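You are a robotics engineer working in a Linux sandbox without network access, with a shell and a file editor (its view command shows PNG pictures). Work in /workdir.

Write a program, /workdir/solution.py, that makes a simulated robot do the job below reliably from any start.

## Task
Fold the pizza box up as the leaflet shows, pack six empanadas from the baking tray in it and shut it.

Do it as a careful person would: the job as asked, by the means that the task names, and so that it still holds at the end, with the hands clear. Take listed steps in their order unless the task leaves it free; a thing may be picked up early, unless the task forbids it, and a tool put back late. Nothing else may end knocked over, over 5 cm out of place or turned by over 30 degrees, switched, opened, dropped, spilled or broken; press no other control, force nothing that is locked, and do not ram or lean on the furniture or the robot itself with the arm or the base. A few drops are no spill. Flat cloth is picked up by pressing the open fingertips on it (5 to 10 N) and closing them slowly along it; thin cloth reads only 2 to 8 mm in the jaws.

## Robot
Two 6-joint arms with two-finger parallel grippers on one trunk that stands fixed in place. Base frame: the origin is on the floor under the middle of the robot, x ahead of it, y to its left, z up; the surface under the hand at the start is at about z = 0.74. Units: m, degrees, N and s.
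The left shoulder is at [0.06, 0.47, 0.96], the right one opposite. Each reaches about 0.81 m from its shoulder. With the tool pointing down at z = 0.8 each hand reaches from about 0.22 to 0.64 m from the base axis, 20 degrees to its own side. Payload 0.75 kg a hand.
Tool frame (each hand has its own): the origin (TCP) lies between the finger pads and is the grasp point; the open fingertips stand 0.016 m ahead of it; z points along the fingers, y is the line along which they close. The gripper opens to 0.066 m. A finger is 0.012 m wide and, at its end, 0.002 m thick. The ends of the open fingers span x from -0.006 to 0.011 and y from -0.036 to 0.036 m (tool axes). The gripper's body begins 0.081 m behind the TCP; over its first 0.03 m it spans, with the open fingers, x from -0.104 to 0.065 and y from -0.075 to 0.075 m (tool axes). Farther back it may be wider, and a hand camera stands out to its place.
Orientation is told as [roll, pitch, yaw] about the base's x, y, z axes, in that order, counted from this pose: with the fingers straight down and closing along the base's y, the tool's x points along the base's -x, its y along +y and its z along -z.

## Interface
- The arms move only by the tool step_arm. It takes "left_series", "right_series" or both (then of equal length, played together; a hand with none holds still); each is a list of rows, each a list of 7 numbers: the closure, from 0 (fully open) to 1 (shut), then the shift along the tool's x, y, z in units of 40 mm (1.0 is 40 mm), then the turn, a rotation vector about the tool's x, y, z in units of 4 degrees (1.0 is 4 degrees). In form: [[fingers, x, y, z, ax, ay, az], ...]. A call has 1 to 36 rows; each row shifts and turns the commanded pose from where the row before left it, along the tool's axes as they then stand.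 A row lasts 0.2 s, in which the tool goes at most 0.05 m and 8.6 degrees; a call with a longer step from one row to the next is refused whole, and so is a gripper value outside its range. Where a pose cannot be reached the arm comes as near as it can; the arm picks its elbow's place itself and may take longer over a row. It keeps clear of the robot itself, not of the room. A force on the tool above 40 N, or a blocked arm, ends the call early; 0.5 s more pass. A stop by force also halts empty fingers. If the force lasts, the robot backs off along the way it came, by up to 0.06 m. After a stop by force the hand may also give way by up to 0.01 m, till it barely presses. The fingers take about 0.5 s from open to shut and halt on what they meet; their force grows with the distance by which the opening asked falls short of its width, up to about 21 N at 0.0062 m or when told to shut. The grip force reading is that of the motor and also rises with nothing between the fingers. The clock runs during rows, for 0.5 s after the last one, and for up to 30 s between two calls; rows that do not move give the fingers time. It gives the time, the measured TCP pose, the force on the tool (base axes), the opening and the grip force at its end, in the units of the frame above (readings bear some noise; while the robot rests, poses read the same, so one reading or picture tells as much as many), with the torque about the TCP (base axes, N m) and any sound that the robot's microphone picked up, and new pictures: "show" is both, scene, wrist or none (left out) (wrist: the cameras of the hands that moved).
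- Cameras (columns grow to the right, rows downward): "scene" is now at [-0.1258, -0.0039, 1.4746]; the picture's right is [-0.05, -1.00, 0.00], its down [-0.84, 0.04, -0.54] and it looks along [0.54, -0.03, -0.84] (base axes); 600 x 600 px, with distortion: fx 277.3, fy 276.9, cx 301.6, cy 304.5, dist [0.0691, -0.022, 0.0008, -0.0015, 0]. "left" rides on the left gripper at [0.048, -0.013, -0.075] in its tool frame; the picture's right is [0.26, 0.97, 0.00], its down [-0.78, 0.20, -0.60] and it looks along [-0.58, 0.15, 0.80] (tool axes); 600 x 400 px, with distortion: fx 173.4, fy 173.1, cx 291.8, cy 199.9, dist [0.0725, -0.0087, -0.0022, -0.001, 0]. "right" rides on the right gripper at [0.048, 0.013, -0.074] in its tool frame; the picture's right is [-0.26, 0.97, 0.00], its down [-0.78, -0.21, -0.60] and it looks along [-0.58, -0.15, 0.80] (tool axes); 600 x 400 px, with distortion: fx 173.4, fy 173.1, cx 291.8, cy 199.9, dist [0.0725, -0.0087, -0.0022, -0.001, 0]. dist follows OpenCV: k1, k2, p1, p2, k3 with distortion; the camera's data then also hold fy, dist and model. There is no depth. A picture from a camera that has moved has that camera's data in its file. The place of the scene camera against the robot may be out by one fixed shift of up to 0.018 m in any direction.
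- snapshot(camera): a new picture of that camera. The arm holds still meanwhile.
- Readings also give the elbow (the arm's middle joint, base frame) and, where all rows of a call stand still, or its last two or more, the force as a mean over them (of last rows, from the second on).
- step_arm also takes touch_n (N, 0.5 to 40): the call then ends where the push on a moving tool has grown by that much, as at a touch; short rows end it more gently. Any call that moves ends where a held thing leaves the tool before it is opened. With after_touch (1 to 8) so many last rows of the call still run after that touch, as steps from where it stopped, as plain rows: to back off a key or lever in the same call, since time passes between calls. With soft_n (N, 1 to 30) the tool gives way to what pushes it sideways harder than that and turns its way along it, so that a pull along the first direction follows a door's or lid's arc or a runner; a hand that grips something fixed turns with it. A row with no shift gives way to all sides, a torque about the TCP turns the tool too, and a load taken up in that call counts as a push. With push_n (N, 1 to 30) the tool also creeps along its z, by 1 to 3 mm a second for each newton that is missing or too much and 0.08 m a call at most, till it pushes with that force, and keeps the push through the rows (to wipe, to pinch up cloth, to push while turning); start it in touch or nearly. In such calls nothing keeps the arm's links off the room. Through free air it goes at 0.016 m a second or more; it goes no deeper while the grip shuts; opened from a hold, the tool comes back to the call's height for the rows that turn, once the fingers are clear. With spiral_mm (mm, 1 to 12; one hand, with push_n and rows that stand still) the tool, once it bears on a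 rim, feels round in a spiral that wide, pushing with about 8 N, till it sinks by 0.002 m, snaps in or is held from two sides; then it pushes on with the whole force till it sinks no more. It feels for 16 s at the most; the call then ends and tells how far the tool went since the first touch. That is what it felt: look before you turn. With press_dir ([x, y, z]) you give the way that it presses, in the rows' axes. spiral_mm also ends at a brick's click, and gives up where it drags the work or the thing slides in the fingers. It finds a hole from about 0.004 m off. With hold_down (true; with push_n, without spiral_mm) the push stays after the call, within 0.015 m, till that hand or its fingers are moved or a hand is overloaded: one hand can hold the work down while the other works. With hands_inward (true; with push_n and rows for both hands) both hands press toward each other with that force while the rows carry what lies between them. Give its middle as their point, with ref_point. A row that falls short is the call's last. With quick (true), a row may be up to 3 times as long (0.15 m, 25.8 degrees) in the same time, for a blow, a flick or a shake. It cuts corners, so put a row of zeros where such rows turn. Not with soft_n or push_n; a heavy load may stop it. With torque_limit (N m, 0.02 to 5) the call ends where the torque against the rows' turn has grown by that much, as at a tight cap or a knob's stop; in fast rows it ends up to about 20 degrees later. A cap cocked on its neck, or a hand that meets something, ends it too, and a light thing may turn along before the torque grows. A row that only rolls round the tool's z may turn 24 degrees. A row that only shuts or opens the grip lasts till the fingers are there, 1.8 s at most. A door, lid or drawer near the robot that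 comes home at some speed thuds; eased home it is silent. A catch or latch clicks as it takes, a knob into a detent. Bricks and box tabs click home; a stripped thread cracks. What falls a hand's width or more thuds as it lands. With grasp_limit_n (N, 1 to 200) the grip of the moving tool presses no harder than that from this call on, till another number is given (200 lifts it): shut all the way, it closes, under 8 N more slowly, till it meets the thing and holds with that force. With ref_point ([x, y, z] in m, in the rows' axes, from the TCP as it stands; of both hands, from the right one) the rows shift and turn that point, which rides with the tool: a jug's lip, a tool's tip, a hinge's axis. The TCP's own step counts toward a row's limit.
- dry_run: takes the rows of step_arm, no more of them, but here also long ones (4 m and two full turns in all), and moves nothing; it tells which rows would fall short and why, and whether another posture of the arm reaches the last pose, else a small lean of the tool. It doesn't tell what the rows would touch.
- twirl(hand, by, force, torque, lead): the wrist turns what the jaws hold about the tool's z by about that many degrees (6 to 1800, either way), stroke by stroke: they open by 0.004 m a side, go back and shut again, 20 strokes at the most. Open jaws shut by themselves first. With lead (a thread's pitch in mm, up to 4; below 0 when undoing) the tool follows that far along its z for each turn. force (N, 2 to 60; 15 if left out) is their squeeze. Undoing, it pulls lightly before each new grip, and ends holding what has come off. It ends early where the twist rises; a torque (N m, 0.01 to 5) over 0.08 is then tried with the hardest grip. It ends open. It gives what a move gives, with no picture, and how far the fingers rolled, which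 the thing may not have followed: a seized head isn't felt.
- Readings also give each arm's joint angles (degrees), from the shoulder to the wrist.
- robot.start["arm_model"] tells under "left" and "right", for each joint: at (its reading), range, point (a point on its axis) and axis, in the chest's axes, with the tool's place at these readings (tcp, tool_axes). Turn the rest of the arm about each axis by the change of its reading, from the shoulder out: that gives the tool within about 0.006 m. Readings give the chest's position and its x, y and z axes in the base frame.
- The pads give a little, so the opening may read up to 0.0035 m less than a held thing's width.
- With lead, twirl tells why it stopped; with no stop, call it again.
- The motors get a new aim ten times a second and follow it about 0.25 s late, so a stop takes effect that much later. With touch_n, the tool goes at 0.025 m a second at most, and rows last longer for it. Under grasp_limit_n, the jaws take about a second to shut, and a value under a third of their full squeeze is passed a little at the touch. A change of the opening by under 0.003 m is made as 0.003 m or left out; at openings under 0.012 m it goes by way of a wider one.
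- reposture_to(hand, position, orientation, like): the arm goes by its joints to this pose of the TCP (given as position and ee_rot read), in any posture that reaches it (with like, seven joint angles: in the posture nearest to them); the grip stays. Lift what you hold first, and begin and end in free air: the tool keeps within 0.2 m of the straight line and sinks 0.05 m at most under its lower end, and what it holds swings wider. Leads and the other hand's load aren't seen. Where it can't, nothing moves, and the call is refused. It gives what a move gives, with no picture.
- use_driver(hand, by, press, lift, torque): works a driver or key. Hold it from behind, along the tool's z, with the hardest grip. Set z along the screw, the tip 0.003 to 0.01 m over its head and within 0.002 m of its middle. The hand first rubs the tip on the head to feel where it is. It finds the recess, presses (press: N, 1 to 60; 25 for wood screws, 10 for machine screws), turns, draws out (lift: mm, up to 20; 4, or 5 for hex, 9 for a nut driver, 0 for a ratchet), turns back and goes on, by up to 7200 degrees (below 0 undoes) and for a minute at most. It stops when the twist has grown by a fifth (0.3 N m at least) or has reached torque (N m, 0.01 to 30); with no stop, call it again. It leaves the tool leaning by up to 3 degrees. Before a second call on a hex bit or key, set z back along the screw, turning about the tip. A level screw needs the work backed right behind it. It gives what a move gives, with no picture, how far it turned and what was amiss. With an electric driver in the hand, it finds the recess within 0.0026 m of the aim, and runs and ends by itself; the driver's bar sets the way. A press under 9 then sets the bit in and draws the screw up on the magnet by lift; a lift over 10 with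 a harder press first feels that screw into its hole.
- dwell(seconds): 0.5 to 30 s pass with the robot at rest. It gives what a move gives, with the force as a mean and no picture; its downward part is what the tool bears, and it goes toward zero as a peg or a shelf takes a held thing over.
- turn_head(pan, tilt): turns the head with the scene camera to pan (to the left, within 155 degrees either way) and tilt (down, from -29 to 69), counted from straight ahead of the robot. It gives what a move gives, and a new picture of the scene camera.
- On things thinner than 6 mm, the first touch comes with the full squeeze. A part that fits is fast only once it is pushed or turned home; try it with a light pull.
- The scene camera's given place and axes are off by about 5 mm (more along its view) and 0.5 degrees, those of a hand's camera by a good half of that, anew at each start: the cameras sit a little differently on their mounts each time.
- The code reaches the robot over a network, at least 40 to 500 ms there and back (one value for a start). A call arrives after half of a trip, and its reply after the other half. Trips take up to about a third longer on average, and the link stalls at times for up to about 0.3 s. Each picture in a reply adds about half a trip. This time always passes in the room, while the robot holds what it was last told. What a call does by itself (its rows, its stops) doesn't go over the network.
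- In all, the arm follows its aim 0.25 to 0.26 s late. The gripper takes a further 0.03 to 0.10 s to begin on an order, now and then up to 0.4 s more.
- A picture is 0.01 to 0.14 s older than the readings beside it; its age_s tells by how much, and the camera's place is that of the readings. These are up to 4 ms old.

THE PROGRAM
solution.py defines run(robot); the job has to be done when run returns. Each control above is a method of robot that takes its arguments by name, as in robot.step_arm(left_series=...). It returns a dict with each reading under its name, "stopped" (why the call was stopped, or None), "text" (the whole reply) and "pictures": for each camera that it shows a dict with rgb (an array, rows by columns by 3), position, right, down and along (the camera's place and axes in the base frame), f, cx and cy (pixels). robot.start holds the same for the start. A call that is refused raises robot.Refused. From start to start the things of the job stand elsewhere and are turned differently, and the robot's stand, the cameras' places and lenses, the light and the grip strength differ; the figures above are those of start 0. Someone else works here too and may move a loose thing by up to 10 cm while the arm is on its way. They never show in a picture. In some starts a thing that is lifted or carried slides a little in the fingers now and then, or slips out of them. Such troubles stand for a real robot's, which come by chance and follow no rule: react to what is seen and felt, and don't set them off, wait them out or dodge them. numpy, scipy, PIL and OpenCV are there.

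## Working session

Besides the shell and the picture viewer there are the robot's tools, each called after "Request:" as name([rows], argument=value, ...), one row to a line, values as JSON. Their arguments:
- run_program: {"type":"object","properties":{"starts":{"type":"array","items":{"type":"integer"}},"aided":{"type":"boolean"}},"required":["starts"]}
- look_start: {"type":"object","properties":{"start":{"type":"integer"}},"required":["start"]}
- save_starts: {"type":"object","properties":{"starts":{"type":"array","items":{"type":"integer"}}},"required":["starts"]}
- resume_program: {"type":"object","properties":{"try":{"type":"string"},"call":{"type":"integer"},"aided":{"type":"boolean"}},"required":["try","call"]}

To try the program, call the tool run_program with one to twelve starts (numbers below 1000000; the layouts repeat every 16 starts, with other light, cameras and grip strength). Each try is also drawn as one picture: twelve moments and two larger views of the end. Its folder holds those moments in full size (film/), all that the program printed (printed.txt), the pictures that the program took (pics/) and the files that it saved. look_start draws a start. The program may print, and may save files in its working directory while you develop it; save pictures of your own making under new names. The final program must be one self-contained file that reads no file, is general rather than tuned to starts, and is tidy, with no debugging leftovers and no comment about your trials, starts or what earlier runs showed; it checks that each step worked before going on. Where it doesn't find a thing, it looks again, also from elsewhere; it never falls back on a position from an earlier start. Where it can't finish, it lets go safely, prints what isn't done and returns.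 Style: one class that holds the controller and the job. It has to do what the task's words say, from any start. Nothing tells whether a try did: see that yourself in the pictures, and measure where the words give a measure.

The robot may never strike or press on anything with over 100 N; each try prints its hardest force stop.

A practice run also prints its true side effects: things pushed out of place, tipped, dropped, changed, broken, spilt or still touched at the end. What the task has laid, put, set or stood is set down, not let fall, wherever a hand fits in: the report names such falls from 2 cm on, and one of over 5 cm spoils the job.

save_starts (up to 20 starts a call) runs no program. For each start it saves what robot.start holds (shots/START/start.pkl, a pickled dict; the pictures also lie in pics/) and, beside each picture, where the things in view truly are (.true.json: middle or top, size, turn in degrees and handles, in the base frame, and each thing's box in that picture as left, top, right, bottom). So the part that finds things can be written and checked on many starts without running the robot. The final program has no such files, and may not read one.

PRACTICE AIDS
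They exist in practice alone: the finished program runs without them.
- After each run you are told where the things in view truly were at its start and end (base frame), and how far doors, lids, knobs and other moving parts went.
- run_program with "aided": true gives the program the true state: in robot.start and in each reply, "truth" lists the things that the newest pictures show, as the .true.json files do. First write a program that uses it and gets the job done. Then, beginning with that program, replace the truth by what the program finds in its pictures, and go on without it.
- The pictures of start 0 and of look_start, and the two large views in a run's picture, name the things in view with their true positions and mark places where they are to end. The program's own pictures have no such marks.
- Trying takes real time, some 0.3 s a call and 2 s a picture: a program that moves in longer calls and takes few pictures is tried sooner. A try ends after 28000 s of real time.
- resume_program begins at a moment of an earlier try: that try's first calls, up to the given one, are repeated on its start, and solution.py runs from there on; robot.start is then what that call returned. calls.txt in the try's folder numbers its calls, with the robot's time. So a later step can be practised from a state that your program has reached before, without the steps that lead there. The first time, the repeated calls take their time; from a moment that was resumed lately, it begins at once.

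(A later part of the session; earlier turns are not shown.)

```bash
cd /workdir; cat src/c_core.py src/d_look.py src/f_walls.py
```

```text
class GiveUp(Exception):
    pass


class Job:
    def __init__(self, robot):
        self.robot, self.now = robot, robot.start
        self.x = np.r_[0.42, -0.1, np.zeros(64)]
        self.jaws = {h: self.now[h + '_opening'] for h in SIDE}
        self.cmd = {h: self.read(h) for h in SIDE}
        self.aim, self.way, self.bias, self.load = {}, {}, {}, {}
        self.casts = {name: [] for name in MOUNT}
        self.pinched = self.taken = self.why = None
        self.adrift = set(SIDE)
        self.clicks = 0
        self.slots = [(x, y, lean) for y, lean in ((-0.045, 20), (0.035, 8)) for x in (0.056, 0, -0.054)]
        for h in SIDE:
            self.resync(h)

    # ---- arms
    def read(self, h):
        return (np.array(self.now[h + '_position']),
                Rot.from_euler('xyz', self.now[h + '_ee_rot'], degrees=True).as_matrix() @ DOWN)

    def joints(self, h):
        a, s = np.radians(self.now[h + '_joint angles']), SIDE[h]
        q = ik(h, *self.read(h))
        if q is None:
            q = np.array([s * a[0], a[1], a[3] - np.pi / 2, s * a[4], a[5], s * a[6]])
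        return q + self.x[OFFSET[h]]

    def pose(self, h):
        return fk(h, self.joints(h))

    def point(self, h, t):
        p, R = self.pose(h)
        return p + R @ t

    def width(self, h):
        return self.now[h + '_opening']

    def force(self, h):
        return np.array(self.now[h + '_wrist_force'])

    def resync(self, h):
        q = self.joints(h)
        give, asked = yielding(h, q), ik(h, *self.cmd[h])
        self.aim[h], self.bias[h], self.load[h] = fk(h, q), np.zeros(6), (np.zeros(3), tip())
        self.way[h] = np.zeros(6) if asked is None else np.clip(
            (asked + self.x[OFFSET[h]] + give - q) / (PLAY + 0.4 * abs(give)), -1, 1)

    def reposture(self, h, p, R):
        q, s = ik(h, np.array(p, float), R) - self.x[OFFSET[h]], SIDE[h]
        p, R = fk(h, q)
        like = np.degrees([s * q[0], q[1], 0, q[2] + np.pi / 2, s * q[3], q[4], s * q[5]])
        self.now = self.robot.reposture_to(hand=h, position=p.tolist(), like=like.tolist(),
                                           orientation=Rot.from_matrix(R @ DOWN).as_euler('xyz', degrees=True).tolist())
        self.cmd[h] = p, R
        self.adrift.discard(h)
        self.resync(h)

    def lay(self, h, poses, jaws=None, load=None, step=0.025, turn=6, rows=1):
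        """Commanded poses and openings that bring the soft arm through the poses, bearing the load at the last."""
        path, last = [], self.aim[h]
        jaws = np.broadcast_to(self.jaws[h] if jaws is None else jaws, len(poses))
        ramp, width = np.ndim(jaws.base) > 0, self.jaws[h]
        for pose, w in zip(poses, jaws):
            part = between(last, pose, step, turn, rows)
            path += zip(part, np.linspace(width if ramp else w, w, len(part) + 1)[1:])
            last, width = pose, w
        load, old = load or (np.zeros(3), self.load[h][1]), self.load[h]
        plan, q0, cmd = [], ik(h, *self.aim[h]), self.cmd[h]
        for i, (pose, w) in enumerate(path):
            q, f = ik(h, *pose), (i + 1) / len(path)
            if q is None:
                raise GiveUp('a place is out of reach')
            self.way[h], q0 = np.clip(self.way[h] + (q - q0) / np.radians(0.25), -1, 1), q
            give = yielding(h, q, (old[0] + (load[0] - old[0]) * f, old[1] + (load[1] - old[1]) * f))
            nxt = fk(h, q - self.x[OFFSET[h]] - give + (PLAY + 0.4 * abs(give)) * self.way[h] + self.bias[h])
            plan += [(c, w) for c in between(cmd, nxt, 0.048, 8.4)]
            cmd = nxt
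        self.aim[h], self.load[h] = last, load
        return plan

    def play(self, plans, **options):
        n = max(map(len, plans.values()))
        for i in range(0, n, 36):
            series, past = {}, {}
            for h, plan in plans.items():
                (p, R), rows = self.cmd[h], []
                past[h] = [(self.cmd[h], self.jaws[h])] + (plan + [plan[-1]] * n)[i:min(n, i + 36)]
                for (p2, R2), w in past[h][1:]:
                    turn = np.degrees(Rot.from_matrix(R.T @ R2).as_rotvec())
                    rows.append(np.r_[np.clip(1 - w / WIDE, 0, 1), R.T @ (p2 - p) / 0.04, turn / 4].tolist())
                    p, R = p2, R2
                series[h + '_series'], (self.cmd[h], self.jaws[h]) = rows, past[h][-1]
            self.now = self.robot.step_arm(**series, **options)
            self.clicks += sum(line.count('click') for line in self.now['text'].split('\n') if 'heard' in line)
            why = self.now['stopped']
            if why:
                row = re.search(r'row (\d+)', why)
                for h in plans:
                    self.jaws[h] = past[h][min(int(row[1]), len(past[h]) - 1) if row else 1][1]
                self.halted(plans)
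                self.why = why
                return False
        return True

    def halted(self, moved):
        """A stop sets both arms' commands to about where they are: a hand that only pressed has to press again."""
        pressing = {h: (self.aim[h], self.load[h]) for h in SIDE if h not in moved and self.load[h][0].any()}
        for h in SIDE:
            self.cmd[h] = self.read(h)
            self.adrift.add(h)
            self.resync(h)
        for h, (pose, load) in pressing.items():
            self.go(h, pose, load=load, rows=2)

    def go(self, h, *poses, jaws=None, load=None, step=0.025, turn=6, rows=1, **options):
        return self.play({h: self.lay(h, poses, jaws, load, step, turn, rows)}, **options)

    def grip(self, h, width, **options):
        return self.play({h: [(self.cmd[h], width)]}, **options)

    def settle(self, h, within=0.001, tries=3):
        """Takes out what the joints' friction has left between the pose aimed at and the one read."""
        for _ in range(tries):
            if np.linalg.norm(self.aim[h][0] - self.pose(h)[0]) < within:
                return
            error = ik(h, *self.aim[h]) - self.joints(h)
            large = abs(error) > np.radians([0.08, 0.08, 0.1, 0.2, 0.2, 0.4])
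            self.bias[h] += np.where(large, 0.8 * error, 0)
            self.way[h] = np.where(large, np.sign(error), self.way[h])
            self.go(h, self.aim[h], load=self.load[h])

    def travel(self, h, pose, jaws=None):
        """A move through free air, joint by joint."""
        if not reachable(h, pose):
            raise GiveUp('a place is out of reach')
        if h in self.adrift:
            self.reposture(h, *self.aim[h])
        a, b = ik(h, *self.aim[h]), ik(h, *pose)
        n = int(abs(b - a).max() / 0.11) + 1
        self.go(h, *[fk(h, a + (b - a) * (k + 1) / n) for k in range(n)], jaws=jaws, step=0.045, turn=8.2)

    def rise(self, h, z=0.86):
        p, R = self.aim[h]
        if p[2] < z - 0.005:
            self.go(h, (p + Z * 0.004, R), nearest(h, (np.r_[p[:2], z], R)))

    def over(self, h, pose, z=0.86, jaws=None):
        """Goes to a pose by way of the height z, unless it is close by."""
        p, R = pose
        if np.linalg.norm((p - self.aim[h][0])[:2]) > 0.035 or np.trace(R.T @ self.aim[h][1]) < 2.5 or h in self.adrift:
            self.rise(h, z)
            self.travel(h, nearest(h, (np.r_[p[:2], max(z, p[2])], R)), jaws)
        self.go(h, pose, jaws=jaws)

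    def park(self, h):
        self.rise(h, 0.88)
        self.travel(h, (np.array([0.33, -0.53 * SIDE[h], 1.0]), DOWN), WIDE)

    # ---- seeing
    def view(self, name):
        self.now = {**self.now, **self.robot.snapshot(camera=name)}
        shot = name, self.now['pictures'][name], self.read(name) if name in SIDE else None
        if len(self.casts[name]) < 5:
            self.casts[name].append(colour_cast(prepare(*shot), self.x))
        return prepare(*shot, np.median(self.casts[name]))

    def box(self):
        return np.r_[self.x[:2], TABLE + self.x[3]], spin(2, self.x[2])

    def spot(self, x, y, z):
        c, B = self.box()
        return c + B @ [x, y, z]

    def angle(self, name):
        return np.degrees(self.x[ANGLE[name]])

    def survey(self):
        """Finds the blank, then uses it as a target to learn the errors of the joints and cameras."""
        for h in SIDE:
            self.park(h)
        spread = np.zeros(66)
        spread[3], spread[MOUNT['scene']] = 0.001, [0.012] * 3 + [0.01] * 3
        for h in SIDE:
            spread[OFFSET[h]], spread[MOUNT[h]] = np.radians([1.4, 0.8, 0.8, 2.5, 2.5, 2.5]), [0.003] * 3 + [0.004] * 3
        cov = self.anchor(np.diag(spread ** 2))
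        for h in ('right', 'left'):
            good = 0
            for x, y, z, out, aside, yaw in VIEWS[h]:
                p = self.spot(x, y, z)
                R = tool(-Z, np.cross(Z, p - shoulder(h)))
                R = rot(-R[:, 0], aside) @ rot(R[:, 1], -out) @ rot(Z, yaw) @ R
                if not reachable(h, (p, R)):
                    continue
                self.travel(h, (p, R))
                guess, known, share = match([self.view(h)], self.x, cov)
                if share > 0.5:
                    self.x, cov, good = guess, known, good + 1
                else:
                    cov = self.anchor(cov)
            self.resync(h)
            self.park(h)
            if good < 5:
                raise GiveUp(f'the {h} hand camera does not show the blank well enough')
        scene, spread[:42] = self.view('scene'), 0
        for _ in range(2):
            guess, _, share = match([scene], self.x, np.diag(spread ** 2))
            if share > 0.5 and np.linalg.norm((guess - self.x)[MOUNT['scene']][:3]) < 0.03:
                self.x = guess

    def anchor(self, cov):
        """Finds the blank afresh with the head, keeping what is known of the robot."""
        cov = cov.copy()
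        cov[:3], cov[:, :3] = 0, 0
        cov[:3, :3] = np.diag([0.015, 0.015, 0.05]) ** 2
        for pan in (0, -25, 25, 0):
            self.robot.turn_head(pan=pan, tilt=55)
            scene = self.view('scene')
            guess, known, share = match([scene], locate(scene, self.x, np.radians(np.arange(-180, 180, 4))), cov)
            if share > 0.4:
                self.x = guess
                return known
        raise GiveUp('the blank is not in sight')

    def look(self, *hands, guesses=()):
        """Measures the box anew; guesses tell how the creases that have been worked on may now stand."""
        views = [self.view(name) for name in ('scene',) + hands]
        cov = np.diag(np.r_[0.012, 0.012, 0.04, 0, np.where(abs(self.x[4:18]) > 0.1, 0.03, 0), np.zeros(48)] ** 2)
        guess, _, share = match(views, self.x, cov, guesses)
        if share < 0.5:
            start = locate(views[0], self.x, self.x[2] + np.radians(np.arange(-48, 49, 3)))
            guess, _, share = max((guess, _, share), match(views, start, cov, guesses), key=lambda m: m[2])
        if share > 0.33:
            self.x = guess
        return share > 0.33

    def expect(self, name, angle, low, high):
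        """Notes where a crease should now stand, and gives guesses over the range in which it may."""
        self.x[ANGLE[name]] = np.radians(angle)
        return [{name: a} for a in np.linspace(low, high, int((high - low) / 9) + 2)]

    def hover(self, h, place, guesses=(), z=0.86, jaws=WIDE):
        """Brings a hand to a pose that goes with the box, looks from there, and follows if the box has gone."""
        for k in range(4):
            pose = place()
            self.over(h, nearest(h, pose), z, jaws)
            if not self.look(h, guesses=guesses):
                self.rise(h, 0.94)
                if not self.look(h, guesses=guesses):
                    self.park(h)
                    self.look(h, guesses=guesses)
            elif np.linalg.norm(place()[0] - pose[0]) < 0.04:
                return
        raise GiveUp('the box is not where it should be')

    # ---- the walls: one hand holds the box, the other folds
    def pinning(self, h, x, y, lean, z):
        return at(self.spot(x, y, z), rot(X, SIDE[h] * lean) @ self.box()[1] @ DOWN)

    def hold(self, h, x, y, lean):
        self.hover(h, lambda: self.pinning(h, x, y, lean, 0.08))
        self.pin_box(h, x, y, lean)

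    def pin_box(self, h, x, y, lean):
        """Presses the box on the table with the shut fingers, leaning away from the other hand."""
        self.over(h, self.pinning(h, x, y, lean, 0.02), jaws=0)
        self.settle(h, tries=1)
        self.go(h, self.pinning(h, x, y, lean, 0.003), load=(Z * 4, tip()), step=0.006)
        self.go(h, at(self.point(h, tip()), self.aim[h][1]), load=(Z * 15, tip()), rows=3)
        self.show('hold', h)

    def clamp(self, h, s):
        """Takes a side wall between the fingers and presses the box down."""
        pose = lambda z: at(self.spot(s * 0.1085, -0.085, z), tool(-Z, -self.box()[1] @ X))
        for _ in range(3):
            self.hover(h, lambda: pose(0.08))
            self.go(h, pose(0.063), jaws=0.044)
            self.settle(h, tries=1)
            self.go(h, pose(0.018))
            self.settle(h, tries=1)
            self.grip(h, 0)
            self.go(h, self.aim[h], load=(Z * 8, tip()), rows=2)
            self.show('clamp', h)
            if 0.0004 < self.width(h) < 0.008:
                self.x[ANGLE['side', s]] = np.radians(89)
                return
            self.release(h)
        raise GiveUp('a side wall cannot be gripped')

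    def release(self, h):
        self.go(h, self.aim[h], rows=2)
        self.grip(h, 0.03)
        self.rise(h)

    def sweep(self, h, name, want):
        """Turns an ear inward with the shut fingers until it stays at about that angle."""
        s, end, t = name[1], 1 if name[0] == 'front ear' else -1, np.array([0.0025, 0, -0.004])

        def pose(angle, z=0.049):
            arm = lambda a: rot(Z, a) @ [0.011, 0.036, 0] + [0.1065, 0.1085, 0]
            far = max((self.spot(*arm(a) * [s, end, 0]) for a in (-66, -30, 30, 90, 160)),
                      key=lambda p: np.linalg.norm(p - shoulder(h)))
            return at(self.spot(*arm(angle) * [s, end, 0] + Z * z), leaning(h, far, 8), t)
        guesses, top = self.expect(name, self.angle(name), -45, 100), 12 + want / 0.59
        for _ in range(4):
            self.hover(h, lambda: pose(40, 0.12), guesses)
            start = self.angle(name)
            if start > want - 5:
                return
            first = -66 if start < 45 else min(start, 60) - 40
            self.go(h, pose(first, 0.09), jaws=0)
            self.go(h, pose(first))
            self.settle(h, tries=1)
            self.go(h, *[pose(a) for a in np.r_[np.arange(first + 12, top, 12), top]])
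            self.settle(h, tries=1)
            self.probe(h, name)
            self.go(h, *[pose(a) for a in np.arange(top - 20, 60, -20)], pose(60), pose(55, 0.09))
            guesses, top = self.expect(name, want, -45, 100), min(top + 7, 174)
        raise GiveUp(f'an ear does not stay in: {name}')

    def front(self, dy, z, angle=0, r=0):
        """A place dy inside the front crease and z above it, and from there r along a panel at that angle."""
        return self.spot(-0.02, 0.111 - dy + r * np.cos(np.radians(angle)), CARD / 2 + z + r * np.sin(np.radians(angle)))

    def scoop(self, h):
        """Slides a finger under the raised front edge and swings the whole front up."""
        _, n, _, side, lean = self.hinge('front', 0)
        outer, E = tip(-side, WIDE), self.front(-0.112, 0)
        self.over(h, at(E + Z * 0.012, lean(-40), outer), jaws=WIDE)
        self.settle(h, tries=2)
        self.go(h, at(E - Z * 0.001, lean(-40), outer), load=(Z * 2, outer), step=0.004)
        E[2] = self.point(h, outer)[2] + 0.002
        self.go(h, at(E, lean(-40), outer), rows=2)
        self.go(h, at(E - n * 0.02, lean(-40), outer), step=0.003)
        self.show('under', h, -side)
        for part in np.split(np.arange(4.0, 92, 5), 3):
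            self.go(h, *[at(self.front(0, 0, a - 1.3, 0.086), lean(a / 6 - 40), outer) for a in part],
                    load=(rot(np.cross(n, Z), part[-1] - 90) @ n * 2, outer), step=0.008)
        self.probe(h, 'front')
        p, R = self.aim[h]
        self.go(h, (p + n * 0.03, R), (p + n * 0.07 + Z * 0.02, R), (p + n * 0.07 + Z * 0.04, R))

    def stand(self, h, other):
        """Pushes the front wall upright and turns what rises above it inward; tells whether nothing stopped that."""
        _, n, _, side, lean = self.hinge('front', 0)
        inner, outer, fold = tip(side, WIDE), tip(-side, WIDE), self.angle('top') + self.angle('inner')
        if fold > 60:
            self.over(h, at(self.front(-0.055, 0.025), lean(-40), outer), 0.88, WIDE)
            self.settle(h, tries=1)
            return self.go(h, at(self.front(-0.003, 0.028), lean(-40), outer), step=0.005, load=(n * 3, outer))
        angles = np.linspace(min(60, self.angle('front')) - 12, 90, 6)
        widths, radii = np.interp(angles, [35, 75], [0.012, WIDE]), np.interp(angles, [60, 90], [0.088, 0.068])
        poses = [at(self.front(0, 0, a - 3, r), lean(-30), tip(side, w)) for a, r, w in zip(angles, radii, widths)]
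        self.over(h, (poses[0][0] + n * 0.02, poses[0][1]), 0.88, widths[0])
        self.go(h, *poses, jaws=widths, step=0.01, load=(n * 3, inner))
        self.settle(h, tries=2)
        self.show('stand', h, side)
        # Only a push close above the wall makes the wall top's crease give before the inner wall's does.
        spare = np.clip(33 - np.linalg.norm(self.force(other)), 0, 9)
        for a, r, force in ((100, 0.017, 16), (115, 0.017, 21), (130, 0.019, 20), (145, 0.025, 14), (160, 0.036, 7)):
            push = rot(np.cross(n, Z), a - 90) @ n * force
            pose = at(self.front(0, 0.049, a, r) + unit(push) * 0.0035, lean(-32), inner)
            hold = Z * (15 + spare * force / 20) - n * max(0, push @ n - 15)
            if not self.play({h: self.lay(h, [pose], load=(push, inner), rows=4),
                              other: self.lay(other, [self.aim[other]], load=(hold, tip()), rows=4)}):
                return False
            self.probe(h, 'front', 'top', 'inner')
            self.note('o%.0f' % np.linalg.norm(self.force(other)))
            self.show('push', h, side)
        return True

    def wrap(self, h, path):
        """Leads the inner fingertip along a path (mm inward, mm up, lean, force), the outer one backing the front wall.

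        Tells whether the card has let it get there."""
        _, n, _, side, lean = self.hinge('front', 0)
        for dy, z, a, force in path:
            w, P = (dy / 1000 + CARD / 2) / np.cos(np.radians(a)), self.front(dy / 1000, z / 1000)
            self.press(h, at(P, lean(a), tip(side, w)), jaws=[w - 0.001], rows=4, load=(Z * force + n, tip(side, w)))
            self.note('%d,%d:w%.0f/F%.0f/z%.0f' % (dy, z, (self.width(h) - w) * 1000, self.force(h)[2], (self.point(h, tip(side, self.width(h))) - P)[2] * 1000))
        self.probe(h, 'top', 'inner', ('side', 1), ('side', -1), ('front ear', 1), ('front ear', -1))
        return self.point(h, tip(side, self.width(h)))[2] < P[2] + 0.008

    def roll(self, h, other):
        """Turns the inner wall down behind the front wall and squeezes the two together; tells whether it has them."""
        n, s = self.hinge('front', 0)[1], min((1, -1), key=lambda s: self.angle(('side', s)))
        for attempt in range(3):
            if self.wrap(h, [(36, 61, -38, 7), (26, 57, -38, 10), (20, 53, -38, 13), (20, 51, -38, 15),
                             (30, 49, -30, 11), (42, 46, -22, 7), (48, 41, -12, 6)]):
                break
            # The ear of a side wall that leans outward stands proud and props the inner wall.
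            self.x[[ANGLE[k] for k in ('front', 'top', 'inner')]] = np.radians([91, 66, 14])
            (self.release if attempt else self.rise)(other)
            self.clamp(other, s * (-1) ** attempt)
            self.wrap(h, [(44, 50, -25, 4)])
        else:
            self.rise(h)
            self.release(other)
            return False
        self.wrap(h, [(46, 31, -5, 6), (42, 23, 0, 7), (36, 17, 0, 9), (31, 11, 0, 12), (29, 3, 0, 14)])
        p, R = self.aim[h]
        self.go(h, (p, R), rows=3, load=(Z * 2, tip()))
        for w in (0.024, 0.018, 0.012, 0.006, 0.002, 0.002):
            self.press(h, (p + n * (0.03 - np.clip(self.width(h), 0.009, w + 0.008)) / 2, R), jaws=[w], rows=5, load=(Z, tip()))
        self.show('squeezed', h)
        doubled = 0.006 < self.width(h) < 0.012
        if doubled:
            p = at(np.r_[self.point(h, tip())[:2], self.front(0, 0.002)[2]], R)[0]
            for force in (22, 14):
                self.go(h, (p, R), load=(Z * force, tip()), rows=3)
            self.show('down', h)
            for w in (0.005, 0.008, 0.011, 0.014, 0.018):
                self.press(h, (p, R), jaws=[w], load=(Z * 14, tip()), rows=5)
        self.grip(h, 0.03)
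        self.rise(h)
        (self.release if attempt else self.rise)(other)
        return doubled

    def seat(self, h, x):
        """Presses on the front wall's top, so that the inner wall's tabs go home."""
        leans = [rot(X, SIDE[h] * a) @ tool(-Z, self.box()[1] @ X) for a in (0, 6, 12, 18)]
        R = next((R for R in leans if reachable(h, at(self.spot(x + 0.008, 0.1, 0.068), R))), leans[-1])
        pose = lambda z: at(self.spot(x, 0.1065, z), R)
        self.over(h, pose(0.068), jaws=0.05)
        self.settle(h, tries=2)
        self.go(h, pose(0.053), load=(Z * 5, tip()), step=0.005)
        P = self.point(h, tip())
        for force in (12, 20, 28):
            self.go(h, at(P - Z * 0.001, self.aim[h][1]), load=(Z * force, tip()), rows=3)
        self.show('seat', h)
        self.probe(h, 'top', 'inner')
        self.rise(h)
```

```bash
cd /workdir; for s in 76 106; do echo "#### $s"; sed -n '/^== 3/,/^== 5/p' runs/088_start$s/log.txt | cut -c1-420; done; diff <(sed -n '/def tuck/,$p' bak_086/g_lid.py) <(sed -n '/def tuck/,$p' src/g_lid.py)
```

```text
#### 76
== 3 t=661.2
    stand l tip (-21 115 68) err (-1 1 -1) F (1 1 5) w65.7/66 g0
    push l tip (-28 104 69) err (-8 -7 1) F (1 3 6) w65.7/66 g0 [90 5 19 -0,0] o28
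    push l tip (-27 98 67) err (-7 -9 -1) F (-3 15 7) w65.3/66 g0 [91 13 27 -0,0] o32
    push l tip (-27 96 65) err (-7 -6 -2) F (0 11 9) w65.7/66 g0 [91 18 30 -0,0] o32
    push l tip (-27 92 61) err (-7 -1 -7) F (-3 12 11) w66.0/66 g0 [91 34 31 -0,0] o26
    push l tip (-24 83 59) err (-4 4 -7) F (-5 12 7) w65.7/66 g0 [91 48 28 -0,0] o26
    squeezed l tip (-20 106 3) err (-0 -2 -1) F (10 -22 -6) w8.3/2 g33 36,61:w-0/F8/z-8 26,57:w-1/F1/z-11 20,53:w-3/F-2/z-9 20,51:w-0/F6/z-5 30,49:w-1/F5/z-2 42,46:w-1/F4/z5 48,41:w-1/F3/z7 [70 23 90 89 90 90 -0,0] 46,31:w-1/F4/z9 42,23:w-0/F4/z9 36,17:w-1/F8/z7 31,11:w-1/F9/z5 29,3:w-2/F9/z-3 [97 60 90 90 90 90 -0,0]
    down l tip (-20 105 3) err (-0 -1 -1) F (-2 2 9) w8.3/2 g33
L29 t736 l0.64 (374 -112 -0.4) e(-0 0 1) front=89[90] top=80[70] inner=100[108] s+=95[90] fe+=85[90] be+=-33[-41]
    seat l tip (-1 106 52) err (-0 -1 0) F (4 -8 35) w49.8/50 g0
    [70 107 0,-0]
L30 t752 l0.72 (374 -108 -0.2) e(1 0 1) front=90[90] top=81[70] inner=100[108] fe+=85[90] be+=-32[-41]
    seat l tip (53 106 52) err (-0 -0 0) F (12 -15 28) w49.8/50 g0
    [70 107 -1,-0]
L31 t764 l0.71 (373 -105 0.2) e(1 -0 1) front=89[90] top=80[70] inner=101[107] fe+=85[90] be+=-33[-41]
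    seat l tip (-57 108 52) err (-0 -0 0) F (4 -6 27) w49.5/50 g0
    [71 106 -1,0]
L32 t775 l0.70 (372 -105 0.0) e(1 -1 1) front=89[90] top=81[70] inner=100[107] be+=-33[-41]
   
== 4 t=775.2
L33 t783 l0.69 (371 -105 0.0) e(-0 -1 1) top=89[70] inner=89[107] be+=-33[-41]
    hold l tip (-1 48 1) err (-2 1 -6) F (-5 10 18) w0.0/0 g26
L34 t793 r0.67 (371 -102 0.3) e(-0 -1 1) top=89[70] inner=89[107] be+=-38[-41]
    [170 1,0]
L35 t808 r0.70 (371 -102 0.3) e(-1 -0 1) top=90[70] inner=90[106] be+=93[92]
L36 t813 r0.61 (371 -103 0.2) e(-1 -1 1) top=90[70] inner=90[106] be-=-18[-17]
    [172 1,1]
L37 t828 r0.63 (371 -100 0.3) e(-1 1 1) top=90[70] inner=90[106] s+=96[91] be-=91[92]
   
== 5 t=838.1
#### 106
== 3 t=567.7
    stand l tip (-22 117 67) err (-2 2 -2) F (1 -0 3) w65.8/66 g0
    push l tip (-19 110 69) err (1 -2 2) F (2 2 5) w65.8/66 g0 [89 4 18 -0,0] o28
    push l tip (-22 105 67) err (-2 -2 -1) F (-4 14 6) w65.3/66 g0 [91 10 24 -0,0] o28
    push l tip (-22 102 65) err (-2 0 -3) F (-2 16 10) w65.8/66 g0 [91 17 30 -0,0] o30
    push l tip (-22 98 61) err (-2 5 -6) F (-5 14 10) w65.8/66 g0 [91 34 30 -0,0] o24
    push l tip (-20 86 59) err (-0 8 -7) F (-7 13 7) w65.8/66 g0 [91 50 28 -0,0] o20
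    squeezed l tip (-21 107 4) err (-1 -1 -1) F (11 -21 -8) w8.0/2 g32 36,61:w-1/F7/z-7 26,57:w-1/F-1/z-7 20,53:w-1/F1/z-4 20,51:w-1/F9/z-3 30,49:w-0/F5/z-2 42,46:w-1/F4/z4 48,41:w-2/F4/z6 [74 23 89 89 90 90 -1,-2] 46,31:w-1/F5/z8 42,23:w-0/F6/z8 36,17:w-2/F9/z8 31,11:w-3/F7/z5 29,3:w-1/F8/z-2 [97 60 90 90 90 90 -1,-4]
    down l tip (-21 107 4) err (-0 0 0) F (-3 5 2) w8.0/2 g33
L25 t643 l0.69 (365 -115 2.5) e(-0 1 -1) front=89[90] top=79[70] inner=99[109] s+=94[90] fe+=85[90] fe-=84[90] be+=-31[-38]
    seat l tip (-2 109 54) err (-0 1 1) F (-3 4 24) w49.5/50 g0
    [70 108 0,-1]
L26 t656 l0.71 (363 -109 2.7) e(0 0 -0) front=90[90] top=81[70] inner=100[108] s+=94[90] fe+=85[90] fe-=85[90] be+=-31[-38]
    seat l tip (52 108 53) err (-0 0 1) F (13 -15 24) w49.0/50 g0
    [70 107 -0,-1]
L27 t668 l0.70 (360 -105 3.1) e(0 1 0) front=89[90] top=80[70] inner=100[108] fe+=85[90] fe-=85[90] be+=-31[-38]
    seat l tip (-54 108 54) err (-0 0 1) F (-2 3 33) w49.5/50 g0
    [71 107 -0,-1]
L28 t680 l0.75 (358 -98 2.9) e(-1 0 -0) front=89[90] top=81[70] inner=100[107] fe+=85[90] fe-=85[90] be+=-31[-38]
   
== 4 t=679.5
L29 t687 l0.68 (358 -98 2.9) e(-0 1 -0) top=89[70] inner=89[107] be+=-31[-38]
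    hold l tip (1 45 3) err (-0 -2 -4) F (-5 6 15) w0.0/0 g25
L30 t696 r0.77 (357 -99 3.0) e(-1 0 0) top=89[70] inner=90[107] be+=-37[-38]
    [171 1,-0]
L31 t711 r0.74 (358 -99 3.1) e(-1 -0 0) top=90[70] inner=90[107] be+=94[92]
L32 t716 r0.62 (358 -98 2.9) e(-0 0 -0) top=89[70] inner=89[107] be-=-35[-36]
    [170 0,-0]
L33 t730 r0.67 (358 -98 3.0) e(0 1 0) top=89[70] inner=89[106] s+=95[90] be-=91[90]
   
== 5 t=739.9
13,15c13,14
<         inner, (p, R) = tip(side, 0.056), self.aim[h]
<         self.go(h, (p + n * 0.04 + Z * 0.01, R), (p + n * 0.08 + Z * 0.12, R), at(top(60) + n * 0.06 + Z * 0.03, lean(-15), inner),
<                 at(top(60) + Z * 0.02, lean(-15), inner), jaws=[0, 0, 0.056, 0.056])
---
>         inner, start = tip(side, 0.044), min(52, self.angle('lid') - 4)
>         self.go(h, at(top(start) + n * 0.08 + Z * 0.04, lean(-15), inner), at(top(start) + Z * 0.03, lean(-10), inner), jaws=0.044)
17c16,17
<         self.go(h, at(top(64), lean(-15), inner), step=0.008)
---
>         self.go(h, at(top(start + 3), lean(-6), inner), at(top(64), lean(-10), inner), step=0.008)
>         self.probe(h, 'back', 'lid', 'flap')
```

```bash
cd /workdir; for d in runs/088_* runs/086_* runs/084_*; do echo "#### $d"; sed -n '/^== 3/,/^== 4/p' $d/log.txt | grep -E -A1 'squeezed|down l|seat l' | grep -v '^--' | sed -E 's/36,61.*29,3:/ /' | grep -v '^L' | cut -c1-150 | tr '\n' '|' | sed -E 's/ +/ /g' | cut -c1-640; echo; done
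```

```text
#### runs/088_start100
 squeezed l tip (-17 109 3) err (3 1 -1) F (10 -17 -6) w8.1/2 g33 w1/F9/z-2 [97 54 90 90 90 90 0,1]| down l tip (-17 109 3) err (0 0 -0) F (-6 10 4) w8.1/2 g32| seat l tip (-1 110 52) err (0 1 0) F (6 -8 20) w49.3/50 g0 >>['heard: click, click']| [86 93 1,-1]|

#### runs/088_start102
 squeezed l tip (-19 109 4) err (1 1 -0) F (11 -18 -12) w8.4/2 g19 w-1/F4/z-2 [97 57 90 90 90 90 -0,-3]| down l tip (-19 109 4) err (0 0 1) F (-2 3 3) w8.4/2 g18| seat l tip (-1 106 51) err (0 0 -0) F (3 -4 3) w50.2/50 g0 >>['heard: click, click'] >>['FORCE']| [90 89 0,-1]|

#### runs/088_start103
 squeezed l tip (-22 107 4) err (-2 -1 -1) F (7 -15 -14) w8.4/2 g15 w-1/F6/z-3 [97 58 90 90 90 90 -0,-2]| down l tip (-23 106 3) err (-0 -0 -1) F (7 -12 2) w8.4/2 g16| seat l tip (-1 107 50) err (-0 -0 0) F (-3 5 30) w50.0/50 g0 >>['heard: click, click']| [90 89 1,0]|

#### runs/088_start106
 squeezed l tip (-21 107 4) err (-1 -1 -1) F (11 -21 -8) w8.0/2 g32 w-1/F8/z-2 [97 60 90 90 90 90 -1,-4]| down l tip (-21 107 4) err (-0 0 0) F (-3 5 2) w8.0/2 g33| seat l tip (-2 109 54) err (-0 1 1) F (-3 4 24) w49.5/50 g0| [70 108 0,-1]| seat l tip (52 108 53) err (-0 0 1) F (13 -15 24) w49.0/50 g0| [70 107 -0,-1]| seat l tip (-54 108 54) err (-0 0 1) F (-2 3 33) w49.5/50 g0| [71 107 -0,-1]|

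#### runs/088_start109
 squeezed l tip (-19 110 4) err (1 2 -0) F (10 -17 -13) w8.3/2 g27 w-1/F6/z-2 [97 58 90 90 90 90 2,-0]| down l tip (-19 110 4) err (-0 0 0) F (6 -9 1) w8.3/2 g27| seat l tip (-1 110 51) err (-0 1 -1) F (-0 2 21) w49.4/50 g0 >>['heard: click, click']| [90 89 1,-0]|

#### runs/088_start76
 squeezed l tip (-20 106 3) err (-0 -2 -1) F (10 -22 -6) w8.3/2 g33 w-2/F9/z-3 [97 60 90 90 90 90 -0,0]| down l tip (-20 105 3) err (-0 -1 -1) F (-2 2 9) w8.3/2 g33| seat l tip (-1 106 52) err (-0 -1 0) F (4 -8 35) w49.8/50 g0| [70 107 0,-0]| seat l tip (53 106 52) err (-0 -0 0) F (12 -15 28) w49.8/50 g0| [70 107 -1,-0]| seat l tip (-57 108 52) err (-0 -0 0) F (4 -6 27) w49.5/50 g0| [71 106 -1,0]|

#### runs/088_start82
 squeezed l tip (-19 106 4) err (1 -2 -0) F (11 -19 -10) w8.2/2 g33 w-2/F5/z-1 [97 60 90 90 90 90 -1,-0]| down l tip (-20 106 4) err (-0 -0 0) F (3 -7 9) w8.2/2 g33| seat l tip (-0 105 51) err (-0 -1 -0) F (-5 9 37) w50.2/50 g1 >>['heard: click, click']| [90 89 0,-0]|

#### runs/088_start83
 squeezed l tip (-21 106 4) err (-1 -1 -1) F (12 -20 -8) w8.3/2 g33 w-1/F5/z-3 [97 59 90 90 90 90 1,1]| down l tip (-20 106 4) err (0 0 0) F (-2 4 3) w8.3/2 g33| seat l tip (-1 105 50) err (-0 0 0) F (6 -9 -0) w50.4/50 g0 >>['heard: click, click'] >>['FORCE']| [90 90 2,0]|

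#### runs/088_start89
 squeezed l tip (-21 106 3) err (-1 -1 -2) F (13 -21 -9) w8.1/2 g30 w-3/F7/z-2 [97 60 90 90 90 90 1,-1]| down l tip (-21 106 3) err (0 -0 -1) F (5 -8 4) w8.1/2 g30| seat l tip (-1 104 50) err (0 -0 -0) F (2 -3 2) w49.9/50 g0 >>['heard: click, click'] >>['FORCE']| [90 89 1,-1]|

#### runs/088_start91
 squeezed l tip (-21 106 4) err (-1 -2 -0) F (9 -17 -13) w8.6/2 g17 w-0/F3/z-4 [97 57 90 90 90 90 1,-2]| down l tip (-21 107 4) err (-1 0 0) F (-4 5 6) w8.6/2 g17| seat l tip (0 107 49) err (0 -0 -1) F (-4 6 38) w50.2/50 g0 >>['heard: click, click']| [91 89 2,-1]|

#### runs/088_start94
 squeezed l tip (-18 106 4) err (2 -1 -1) F (10 -19 -7) w8.1/2 g24 w-1/F10/z-2 [98 57 90 90 90 90 -1,-1]| down l tip (-17 106 3) err (1 0 -0) F (-0 -3 13) w8.1/2 g23| seat l tip (-1 110 52) err (0 1 -0) F (-4 5 20) w49.6/50 g0 >>['heard: click, click']| [90 90 1,-1]|

#### runs/088_start95
 squeezed l tip (-24 108 3) err (-4 0 -1) F (3 -8 -2) w8.6/2 g14 w0/F18/z-2 [97 56 90 90 90 90 -0,-1]| down l tip (-24 108 3) err (0 0 -1) F (1 -2 12) w8.6/2 g15| seat l tip (1 107 52) err (0 -0 -1) F (5 -10 37) w49.4/50 g0 >>['heard: click, click']| [90 89 0,-1]|

#### runs/086_start70
 squeezed l tip (-19 107 9) err (1 -1 4) F (10 -16 -9) w8.3/2 g24 w-2/F9/z-2 [98 58 90 90 90 90 0,-0]| down l tip (-19 109 3) err (-1 2 -0) F (-1 -1 6) w8.3/2 g24| seat l tip (-0 107 51) err (0 -0 -0) F (-8 10 37) w49.8/50 g0 >>['heard: click, click']| [90 89 2,-2]|

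#### runs/086_start76
 squeezed l tip (-21 105 5) err (-1 -3 0) F (8 -18 -11) w8.3/2 g33 w-2/F5/z-2 [97 60 90 90 90 90 0,-0]| down l tip (-22 104 4) err (-0 -0 1) F (-4 8 8) w8.3/2 g33| seat l tip (-2 106 50) err (-0 -1 -1) F (1 -3 33) w50.2/50 g0 >>['heard: click, click']| [89 90 1,1]|

#### runs/086_start80
 squeezed l tip (-17 109 5) err (3 1 0) F (7 -10 -6) w8.3/2 g23 w-2/F7/z-2 [98 58 90 90 90 90 -0,-0]| down l tip (-17 109 4) err (0 0 1) F (-2 1 8) w8.3/2 g24| seat l tip (0 108 52) err (0 -0 0) F (6 -9 33) w49.9/50 g0 >>['heard: click, click']| [90 90 1,-2]|

#### runs/086_start82
 squeezed l tip (-20 107 4) err (-0 -1 -1) F (11 -19 -12) w8.2/2 g32 w-1/F8/z-1 [97 58 90 90 90 90 0,0]| down l tip (-20 107 3) err (-0 -0 -0) F (-6 9 6) w8.2/2 g34| seat l tip (-1 105 51) err (-0 -1 -1) F (6 -9 38) w49.9/50 g0 >>['heard: click, click']| [90 89 -0,-1]|

#### runs/086_start83
 squeezed l tip (-15 105 13) err (5 -2 9) F (9 -15 -4) w2.8/2 g0 w0/F14/z6 [7 12 88 90 91 90 6,-48]| squeezed l tip (-14 112 13) err (6 4 9) F (6 -8 5) w4.1/2 g8 w-2/F19/z-3 [7 57 88 90 90 89 6,-1]| squeezed l tip (-17 106 12) err (3 -2 7) F (8 -13 -1) w3.6/2 g7 w-0/F11/z-3 [2 54 88 90 90 89 8,-6]| squeezed l tip (-16 111 14) err (4 3 9) F (8 -10 -2) w3.6/2 g8 w0/F11/z-3 [1 62 88 90 91 89 5,-1]| squeezed l tip (-18 112 -0) err (2 4 -5) F (6 -10 -4) w3.5/2 g0 w-0/F19/z-6 [2 58 88 90 90 89 1,-92]| squeezed l tip (-19 110 11) err (1 3 7) F (3 -6 8) w4.3/2 g13 w3/F26/z-2 [0 52 88 90 90 89 5,-0]| squeezed l tip (-19 109 13) err (1 2 8) F

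#### runs/086_start87
 squeezed l tip (-22 106 3) err (-2 -2 -2) F (11 -22 -13) w8.3/2 g25 w-1/F5/z-3 [97 57 90 90 90 90 -1,-3]| down l tip (-22 106 3) err (-0 -0 -1) F (7 -11 6) w8.3/2 g25| seat l tip (1 104 50) err (0 0 0) F (2 -3 1) w50.6/50 g1 >>['heard: click, click'] >>['FORCE']| [90 89 1,-2]|

#### runs/086_start89
 squeezed l tip (-15 106 12) err (5 -1 8) F (8 -14 -5) w2.2/2 g0 w-3/F15/z6 [4 18 87 86 90 90 5,-53]| squeezed l tip (-17 108 9) err (3 1 5) F (10 -15 -8) w8.6/2 g22 44,50:w-1/F-1/z6 [58 28 87 89 ? 91 0,0] w-1/F8/z-3 [98 57 90 90 ? 90 -1,0]| down l tip (-18 109 2) err (-2 1 -1) F (-2 1 8) w8.4/2 g22| seat l tip (-1 110 51) err (-0 1 -0) F (-7 7 21) w49.5/50 g0 >>['heard: click, click']| [90 89 1,1]|

#### runs/086_start91

#### runs/086_start93
 squeezed l tip (-23 108 3) err (-3 -0 -2) F (6 -12 -2) w8.2/2 g33 w1/F19/z-2 [97 54 90 90 90 90 -0,0]| down l tip (-22 108 3) err (0 -0 -1) F (5 -10 13) w8.2/2 g33| seat l tip (1 106 51) err (1 -2 -1) F (5 -7 38) w50.0/50 g0 >>['heard: click, click']| [90 89 0,-0]|

#### runs/084_start52

#### runs/084_start53

#### runs/084_start54

#### runs/084_start56

#### runs/084_start59

#### runs/084_start61
```

```bash
cd /workdir; for d in runs/088_* runs/086_* runs/085_* runs/083_* runs/082_* runs/081_* runs/080_* runs/079_* runs/078_*; do l=$(grep -A3 -E 'down l' $d/log.txt | grep -v '^--' | sed -E 's/^L[0-9]+ t[0-9]+ (l[0-9.]+).*(top=[^ ]+ inner=[^ ]+).*/\1 \2/; s/err.*F/F/; s/ +/ /g; s/heard: //' | cut -c1-110 | tr '\n' '|'); [ -n "$l" ] && echo "${d#runs/} $l" | cut -c1-260; done
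```

```text
088_start100  down l tip (-17 109 3) F (-6 10 4) w8.1/2 g32|l0.66 top=79[80] inner=99[99]| seat l tip (-1 110 52) F (6 -8 20) w49.3/50 g0 >>['click, click']| [86 93 1,-1]|
088_start102  down l tip (-19 109 4) F (-2 3 3) w8.4/2 g18|l0.64 top=80[80] inner=100[99]| seat l tip (-1 106 51) FORCE']| [90 89 0,-1]|
088_start103  down l tip (-23 106 3) F (7 -12 2) w8.4/2 g16|l0.63 top=80[79] inner=100[100]| seat l tip (-1 107 50) F (-3 5 30) w50.0/50 g0 >>['click, click']| [90 89 1,0]|
088_start106  down l tip (-21 107 4) F (-3 5 2) w8.0/2 g33|l0.69 top=79[70] inner=99[109]| seat l tip (-2 109 54) F (-3 4 24) w49.5/50 g0| [70 108 0,-1]|
088_start109  down l tip (-19 110 4) F (6 -9 1) w8.3/2 g27|l0.67 top=80[79] inner=100[100]| seat l tip (-1 110 51) F (-0 2 21) w49.4/50 g0 >>['click, click']| [90 89 1,-0]|
088_start76  down l tip (-20 105 3) F (-2 2 9) w8.3/2 g33|l0.64 top=80[70] inner=100[108]| seat l tip (-1 106 52) F (4 -8 35) w49.8/50 g0| [70 107 0,-0]|
088_start82  down l tip (-20 106 4) F (3 -7 9) w8.2/2 g33|l0.69 top=79[78] inner=99[101]| seat l tip (-0 105 51) F (-5 9 37) w50.2/50 g1 >>['click, click']| [90 89 0,-0]|
088_start83  down l tip (-20 106 4) F (-2 4 3) w8.3/2 g33|l0.66 top=80[80] inner=100[100]| seat l tip (-1 105 50) FORCE']| [90 90 2,0]|
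088_start89  down l tip (-21 106 3) F (5 -8 4) w8.1/2 g30|l0.64 top=80[77] inner=100[102]| seat l tip (-1 104 50) FORCE']| [90 89 1,-1]|
088_start91  down l tip (-21 107 4) F (-4 5 6) w8.6/2 g17|l0.71 top=78[78] inner=99[101]| seat l tip (0 107 49) F (-4 6 38) w50.2/50 g0 >>['click, click']| [91 89 2,-1]|
088_start94  down l tip (-17 106 3) F (-0 -3 13) w8.1/2 g23|l0.62 top=80[77] inner=99[102]| seat l tip (-1 110 52) F (-4 5 20) w49.6/50 g0 >>['click, click']| [90 90 1,-1]|
088_start95  down l tip (-24 108 3) F (1 -2 12) w8.6/2 g15|l0.62 top=82[79] inner=102[100]| seat l tip (1 107 52) F (5 -10 37) w49.4/50 g0 >>['click, click']| [90 89 0,-1]|
086_start70  down l tip (-19 109 3) F (-1 -1 6) w8.3/2 g24|l0.61 top=79[78] inner=98[101]| seat l tip (-0 107 51) F (-8 10 37) w49.8/50 g0 >>['click, click']| [90 89 2,-2]|
086_start76  down l tip (-22 104 4) F (-4 8 8) w8.3/2 g33|l0.63 top=80[78] inner=100[101]| seat l tip (-2 106 50) F (1 -3 33) w50.2/50 g0 >>['click, click']| [89 90 1,1]|
086_start80  down l tip (-17 109 4) F (-2 1 8) w8.3/2 g24|l0.63 top=82[78] inner=102[101]| seat l tip (0 108 52) F (6 -9 33) w49.9/50 g0 >>['click, click']| [90 90 1,-2]|
086_start82  down l tip (-20 107 3) F (-6 9 6) w8.2/2 g34|l0.70 top=79[77] inner=99[102]| seat l tip (-1 105 51) F (6 -9 38) w49.9/50 g0 >>['click, click']| [90 89 -0,-1]|
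086_start87  down l tip (-22 106 3) F (7 -11 6) w8.3/2 g25|l0.66 top=80[79] inner=100[100]| seat l tip (1 104 50) FORCE']| [90 89 1,-2]|
086_start89  down l tip (-18 109 2) F (-2 1 8) w8.4/2 g22|l0.62 top=79[78] inner=99[101]| seat l tip (-1 110 51) F (-7 7 21) w49.5/50 g0 >>['click, click']| [90 89 1,1]|
086_start93  down l tip (-22 108 3) F (5 -10 13) w8.2/2 g33|l0.65 top=80[79] inner=100[100]| seat l tip (1 106 51) F (5 -7 38) w50.0/50 g0 >>['click, click']| [90 89 0,-0]|
085_start64  down l tip (-20 107 4) F (-8 10 8) w8.3/2 g20|l0.61 top=79[78] inner=99[101]| seat l tip (-1 108 51) F (5 -8 26) w49.3/50 g0 >>['click, click']| [90 90 2,-2]|
085_start66  down l tip (-18 108 3) F (-5 7 7) w8.3/2 g26|l0.63 top=80[77] inner=100[102]| seat l tip (-4 107 51) F (-7 12 27) w49.9/50 g0 >>['click, click']| [90 89 0,-0]|
085_start68  down l tip (-18 110 3) F (-2 2 3) w8.1/2 g33|l0.64 top=80[78] inner=100[101]| seat l tip (-1 108 52) F (10 -14 24) w49.6/50 g0 >>['click, click']| [90 89 1,-1]|
085_start69  down l tip (-19 107 3) F (3 -6 10) w8.4/2 g30|l0.68 top=79[78] inner=100[101]| seat l tip (-1 108 52) F (-1 -0 33) w49.8/50 g0 >>['click, click']| [90 89 1,-1]|
085_start72  down l tip (-19 108 3) F (2 -4 12) w8.1/2 g33|l0.73 top=79[77] inner=99[102]| seat l tip (-0 105 52) FORCE']| [90 90 1,-1]|
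085_start74  down l tip (-21 107 3) F (-8 13 6) w8.1/2 g33|l0.71 top=81[78] inner=101[101]| seat l tip (-2 106 51) F (-8 12 34) w49.9/50 g0 >>['click, click']| [91 88 1,-2]|
085_start78  down l tip (-21 106 4) F (3 -6 9) w8.1/2 g30| >>['click, click']|l0.58 top=81[81] inner=101[98]| |
085_start79  down l tip (-20 107 6) F (1 -3 13) w8.4/2 g24|l0.66 top=79[82] inner=99[97]| |== 4 t=689.0|
080_start51  down l tip (-18 108 2) F (5 -10 7) w8.3/2 g20|l0.66 top=79[78] inner=99[101]| seat l tip (1 106 50) FORCE']| [90 90 0,-1]|
080_start53  down l tip (-21 106 2) F (3 -4 15) w8.4/2 g24|l0.68 top=79[77] inner=99[102]| seat l tip (-0 105 52) F (-10 15 34) w49.2/50 g0 >>['click, click']| [88 91 0,-2]|
080_start55  down l tip (-22 107 2) F (-3 5 12) w8.1/2 g33|l0.61 top=79[79] inner=99[100]| seat l tip (-1 106 52) FORCE']| [90 89 1,-1]|
080_start56  down l tip (-19 108 2) F (-5 6 8) w8.4/2 g26|l0.61 top=80[78] inner=100[101]| seat l tip (-0 107 51) FORCE']| [90 89 1,0]|
080_start57  down l tip (-18 108 2) F (2 -7 8) w8.6/2 g14|l0.65 top=79[79] inner=99[100]| seat l tip (0 106 51) FORCE']| [90 90 0,-1]|
080_start61  down l tip (-16 103 11) F (1 1 15) w8.4/2 g21 >>['click, click']|l0.55 top=75[80] inner=94[99]| |== 4 t=696.7|
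078_start34  down l tip (-7 86 16) FORCE']|l0.55 top=80[57] inner=100[28]| seat l tip (1 100 53) F (-7 8 34) w49.9/50 g1| [80 42 1,1]|
078_start35  down l tip (-16 105 15) F (-9 13 18) w8.6/2 g26 [71 109 2,-5]|l0.63 top=80[79] inner=100[100]| seat l tip (-0 108 52) F (9 -16 28) w49.5/50 g0 >>['click, click']| [89 90 0,-1]|
078_start42  down l tip (-19 109 3) F (-2 2 7) w8.3/2 g27 [71 110 1,-0]|l0.65 top=77[77] inner=97[102]| seat l tip (1 108 52) F (-0 1 35) w49.3/50 g0 >>['click, click']| [88 91 0,-3]|
078_start44  down l tip (-18 103 10) F (2 -5 15) w8.4/2 g20 [71 110 6,-2]|l0.61 top=79[75] inner=99[104]| seat l tip (-1 108 52) F (-3 6 21) w50.0/50 g0 >>['click, click']| [81 98 0,-1]|
```

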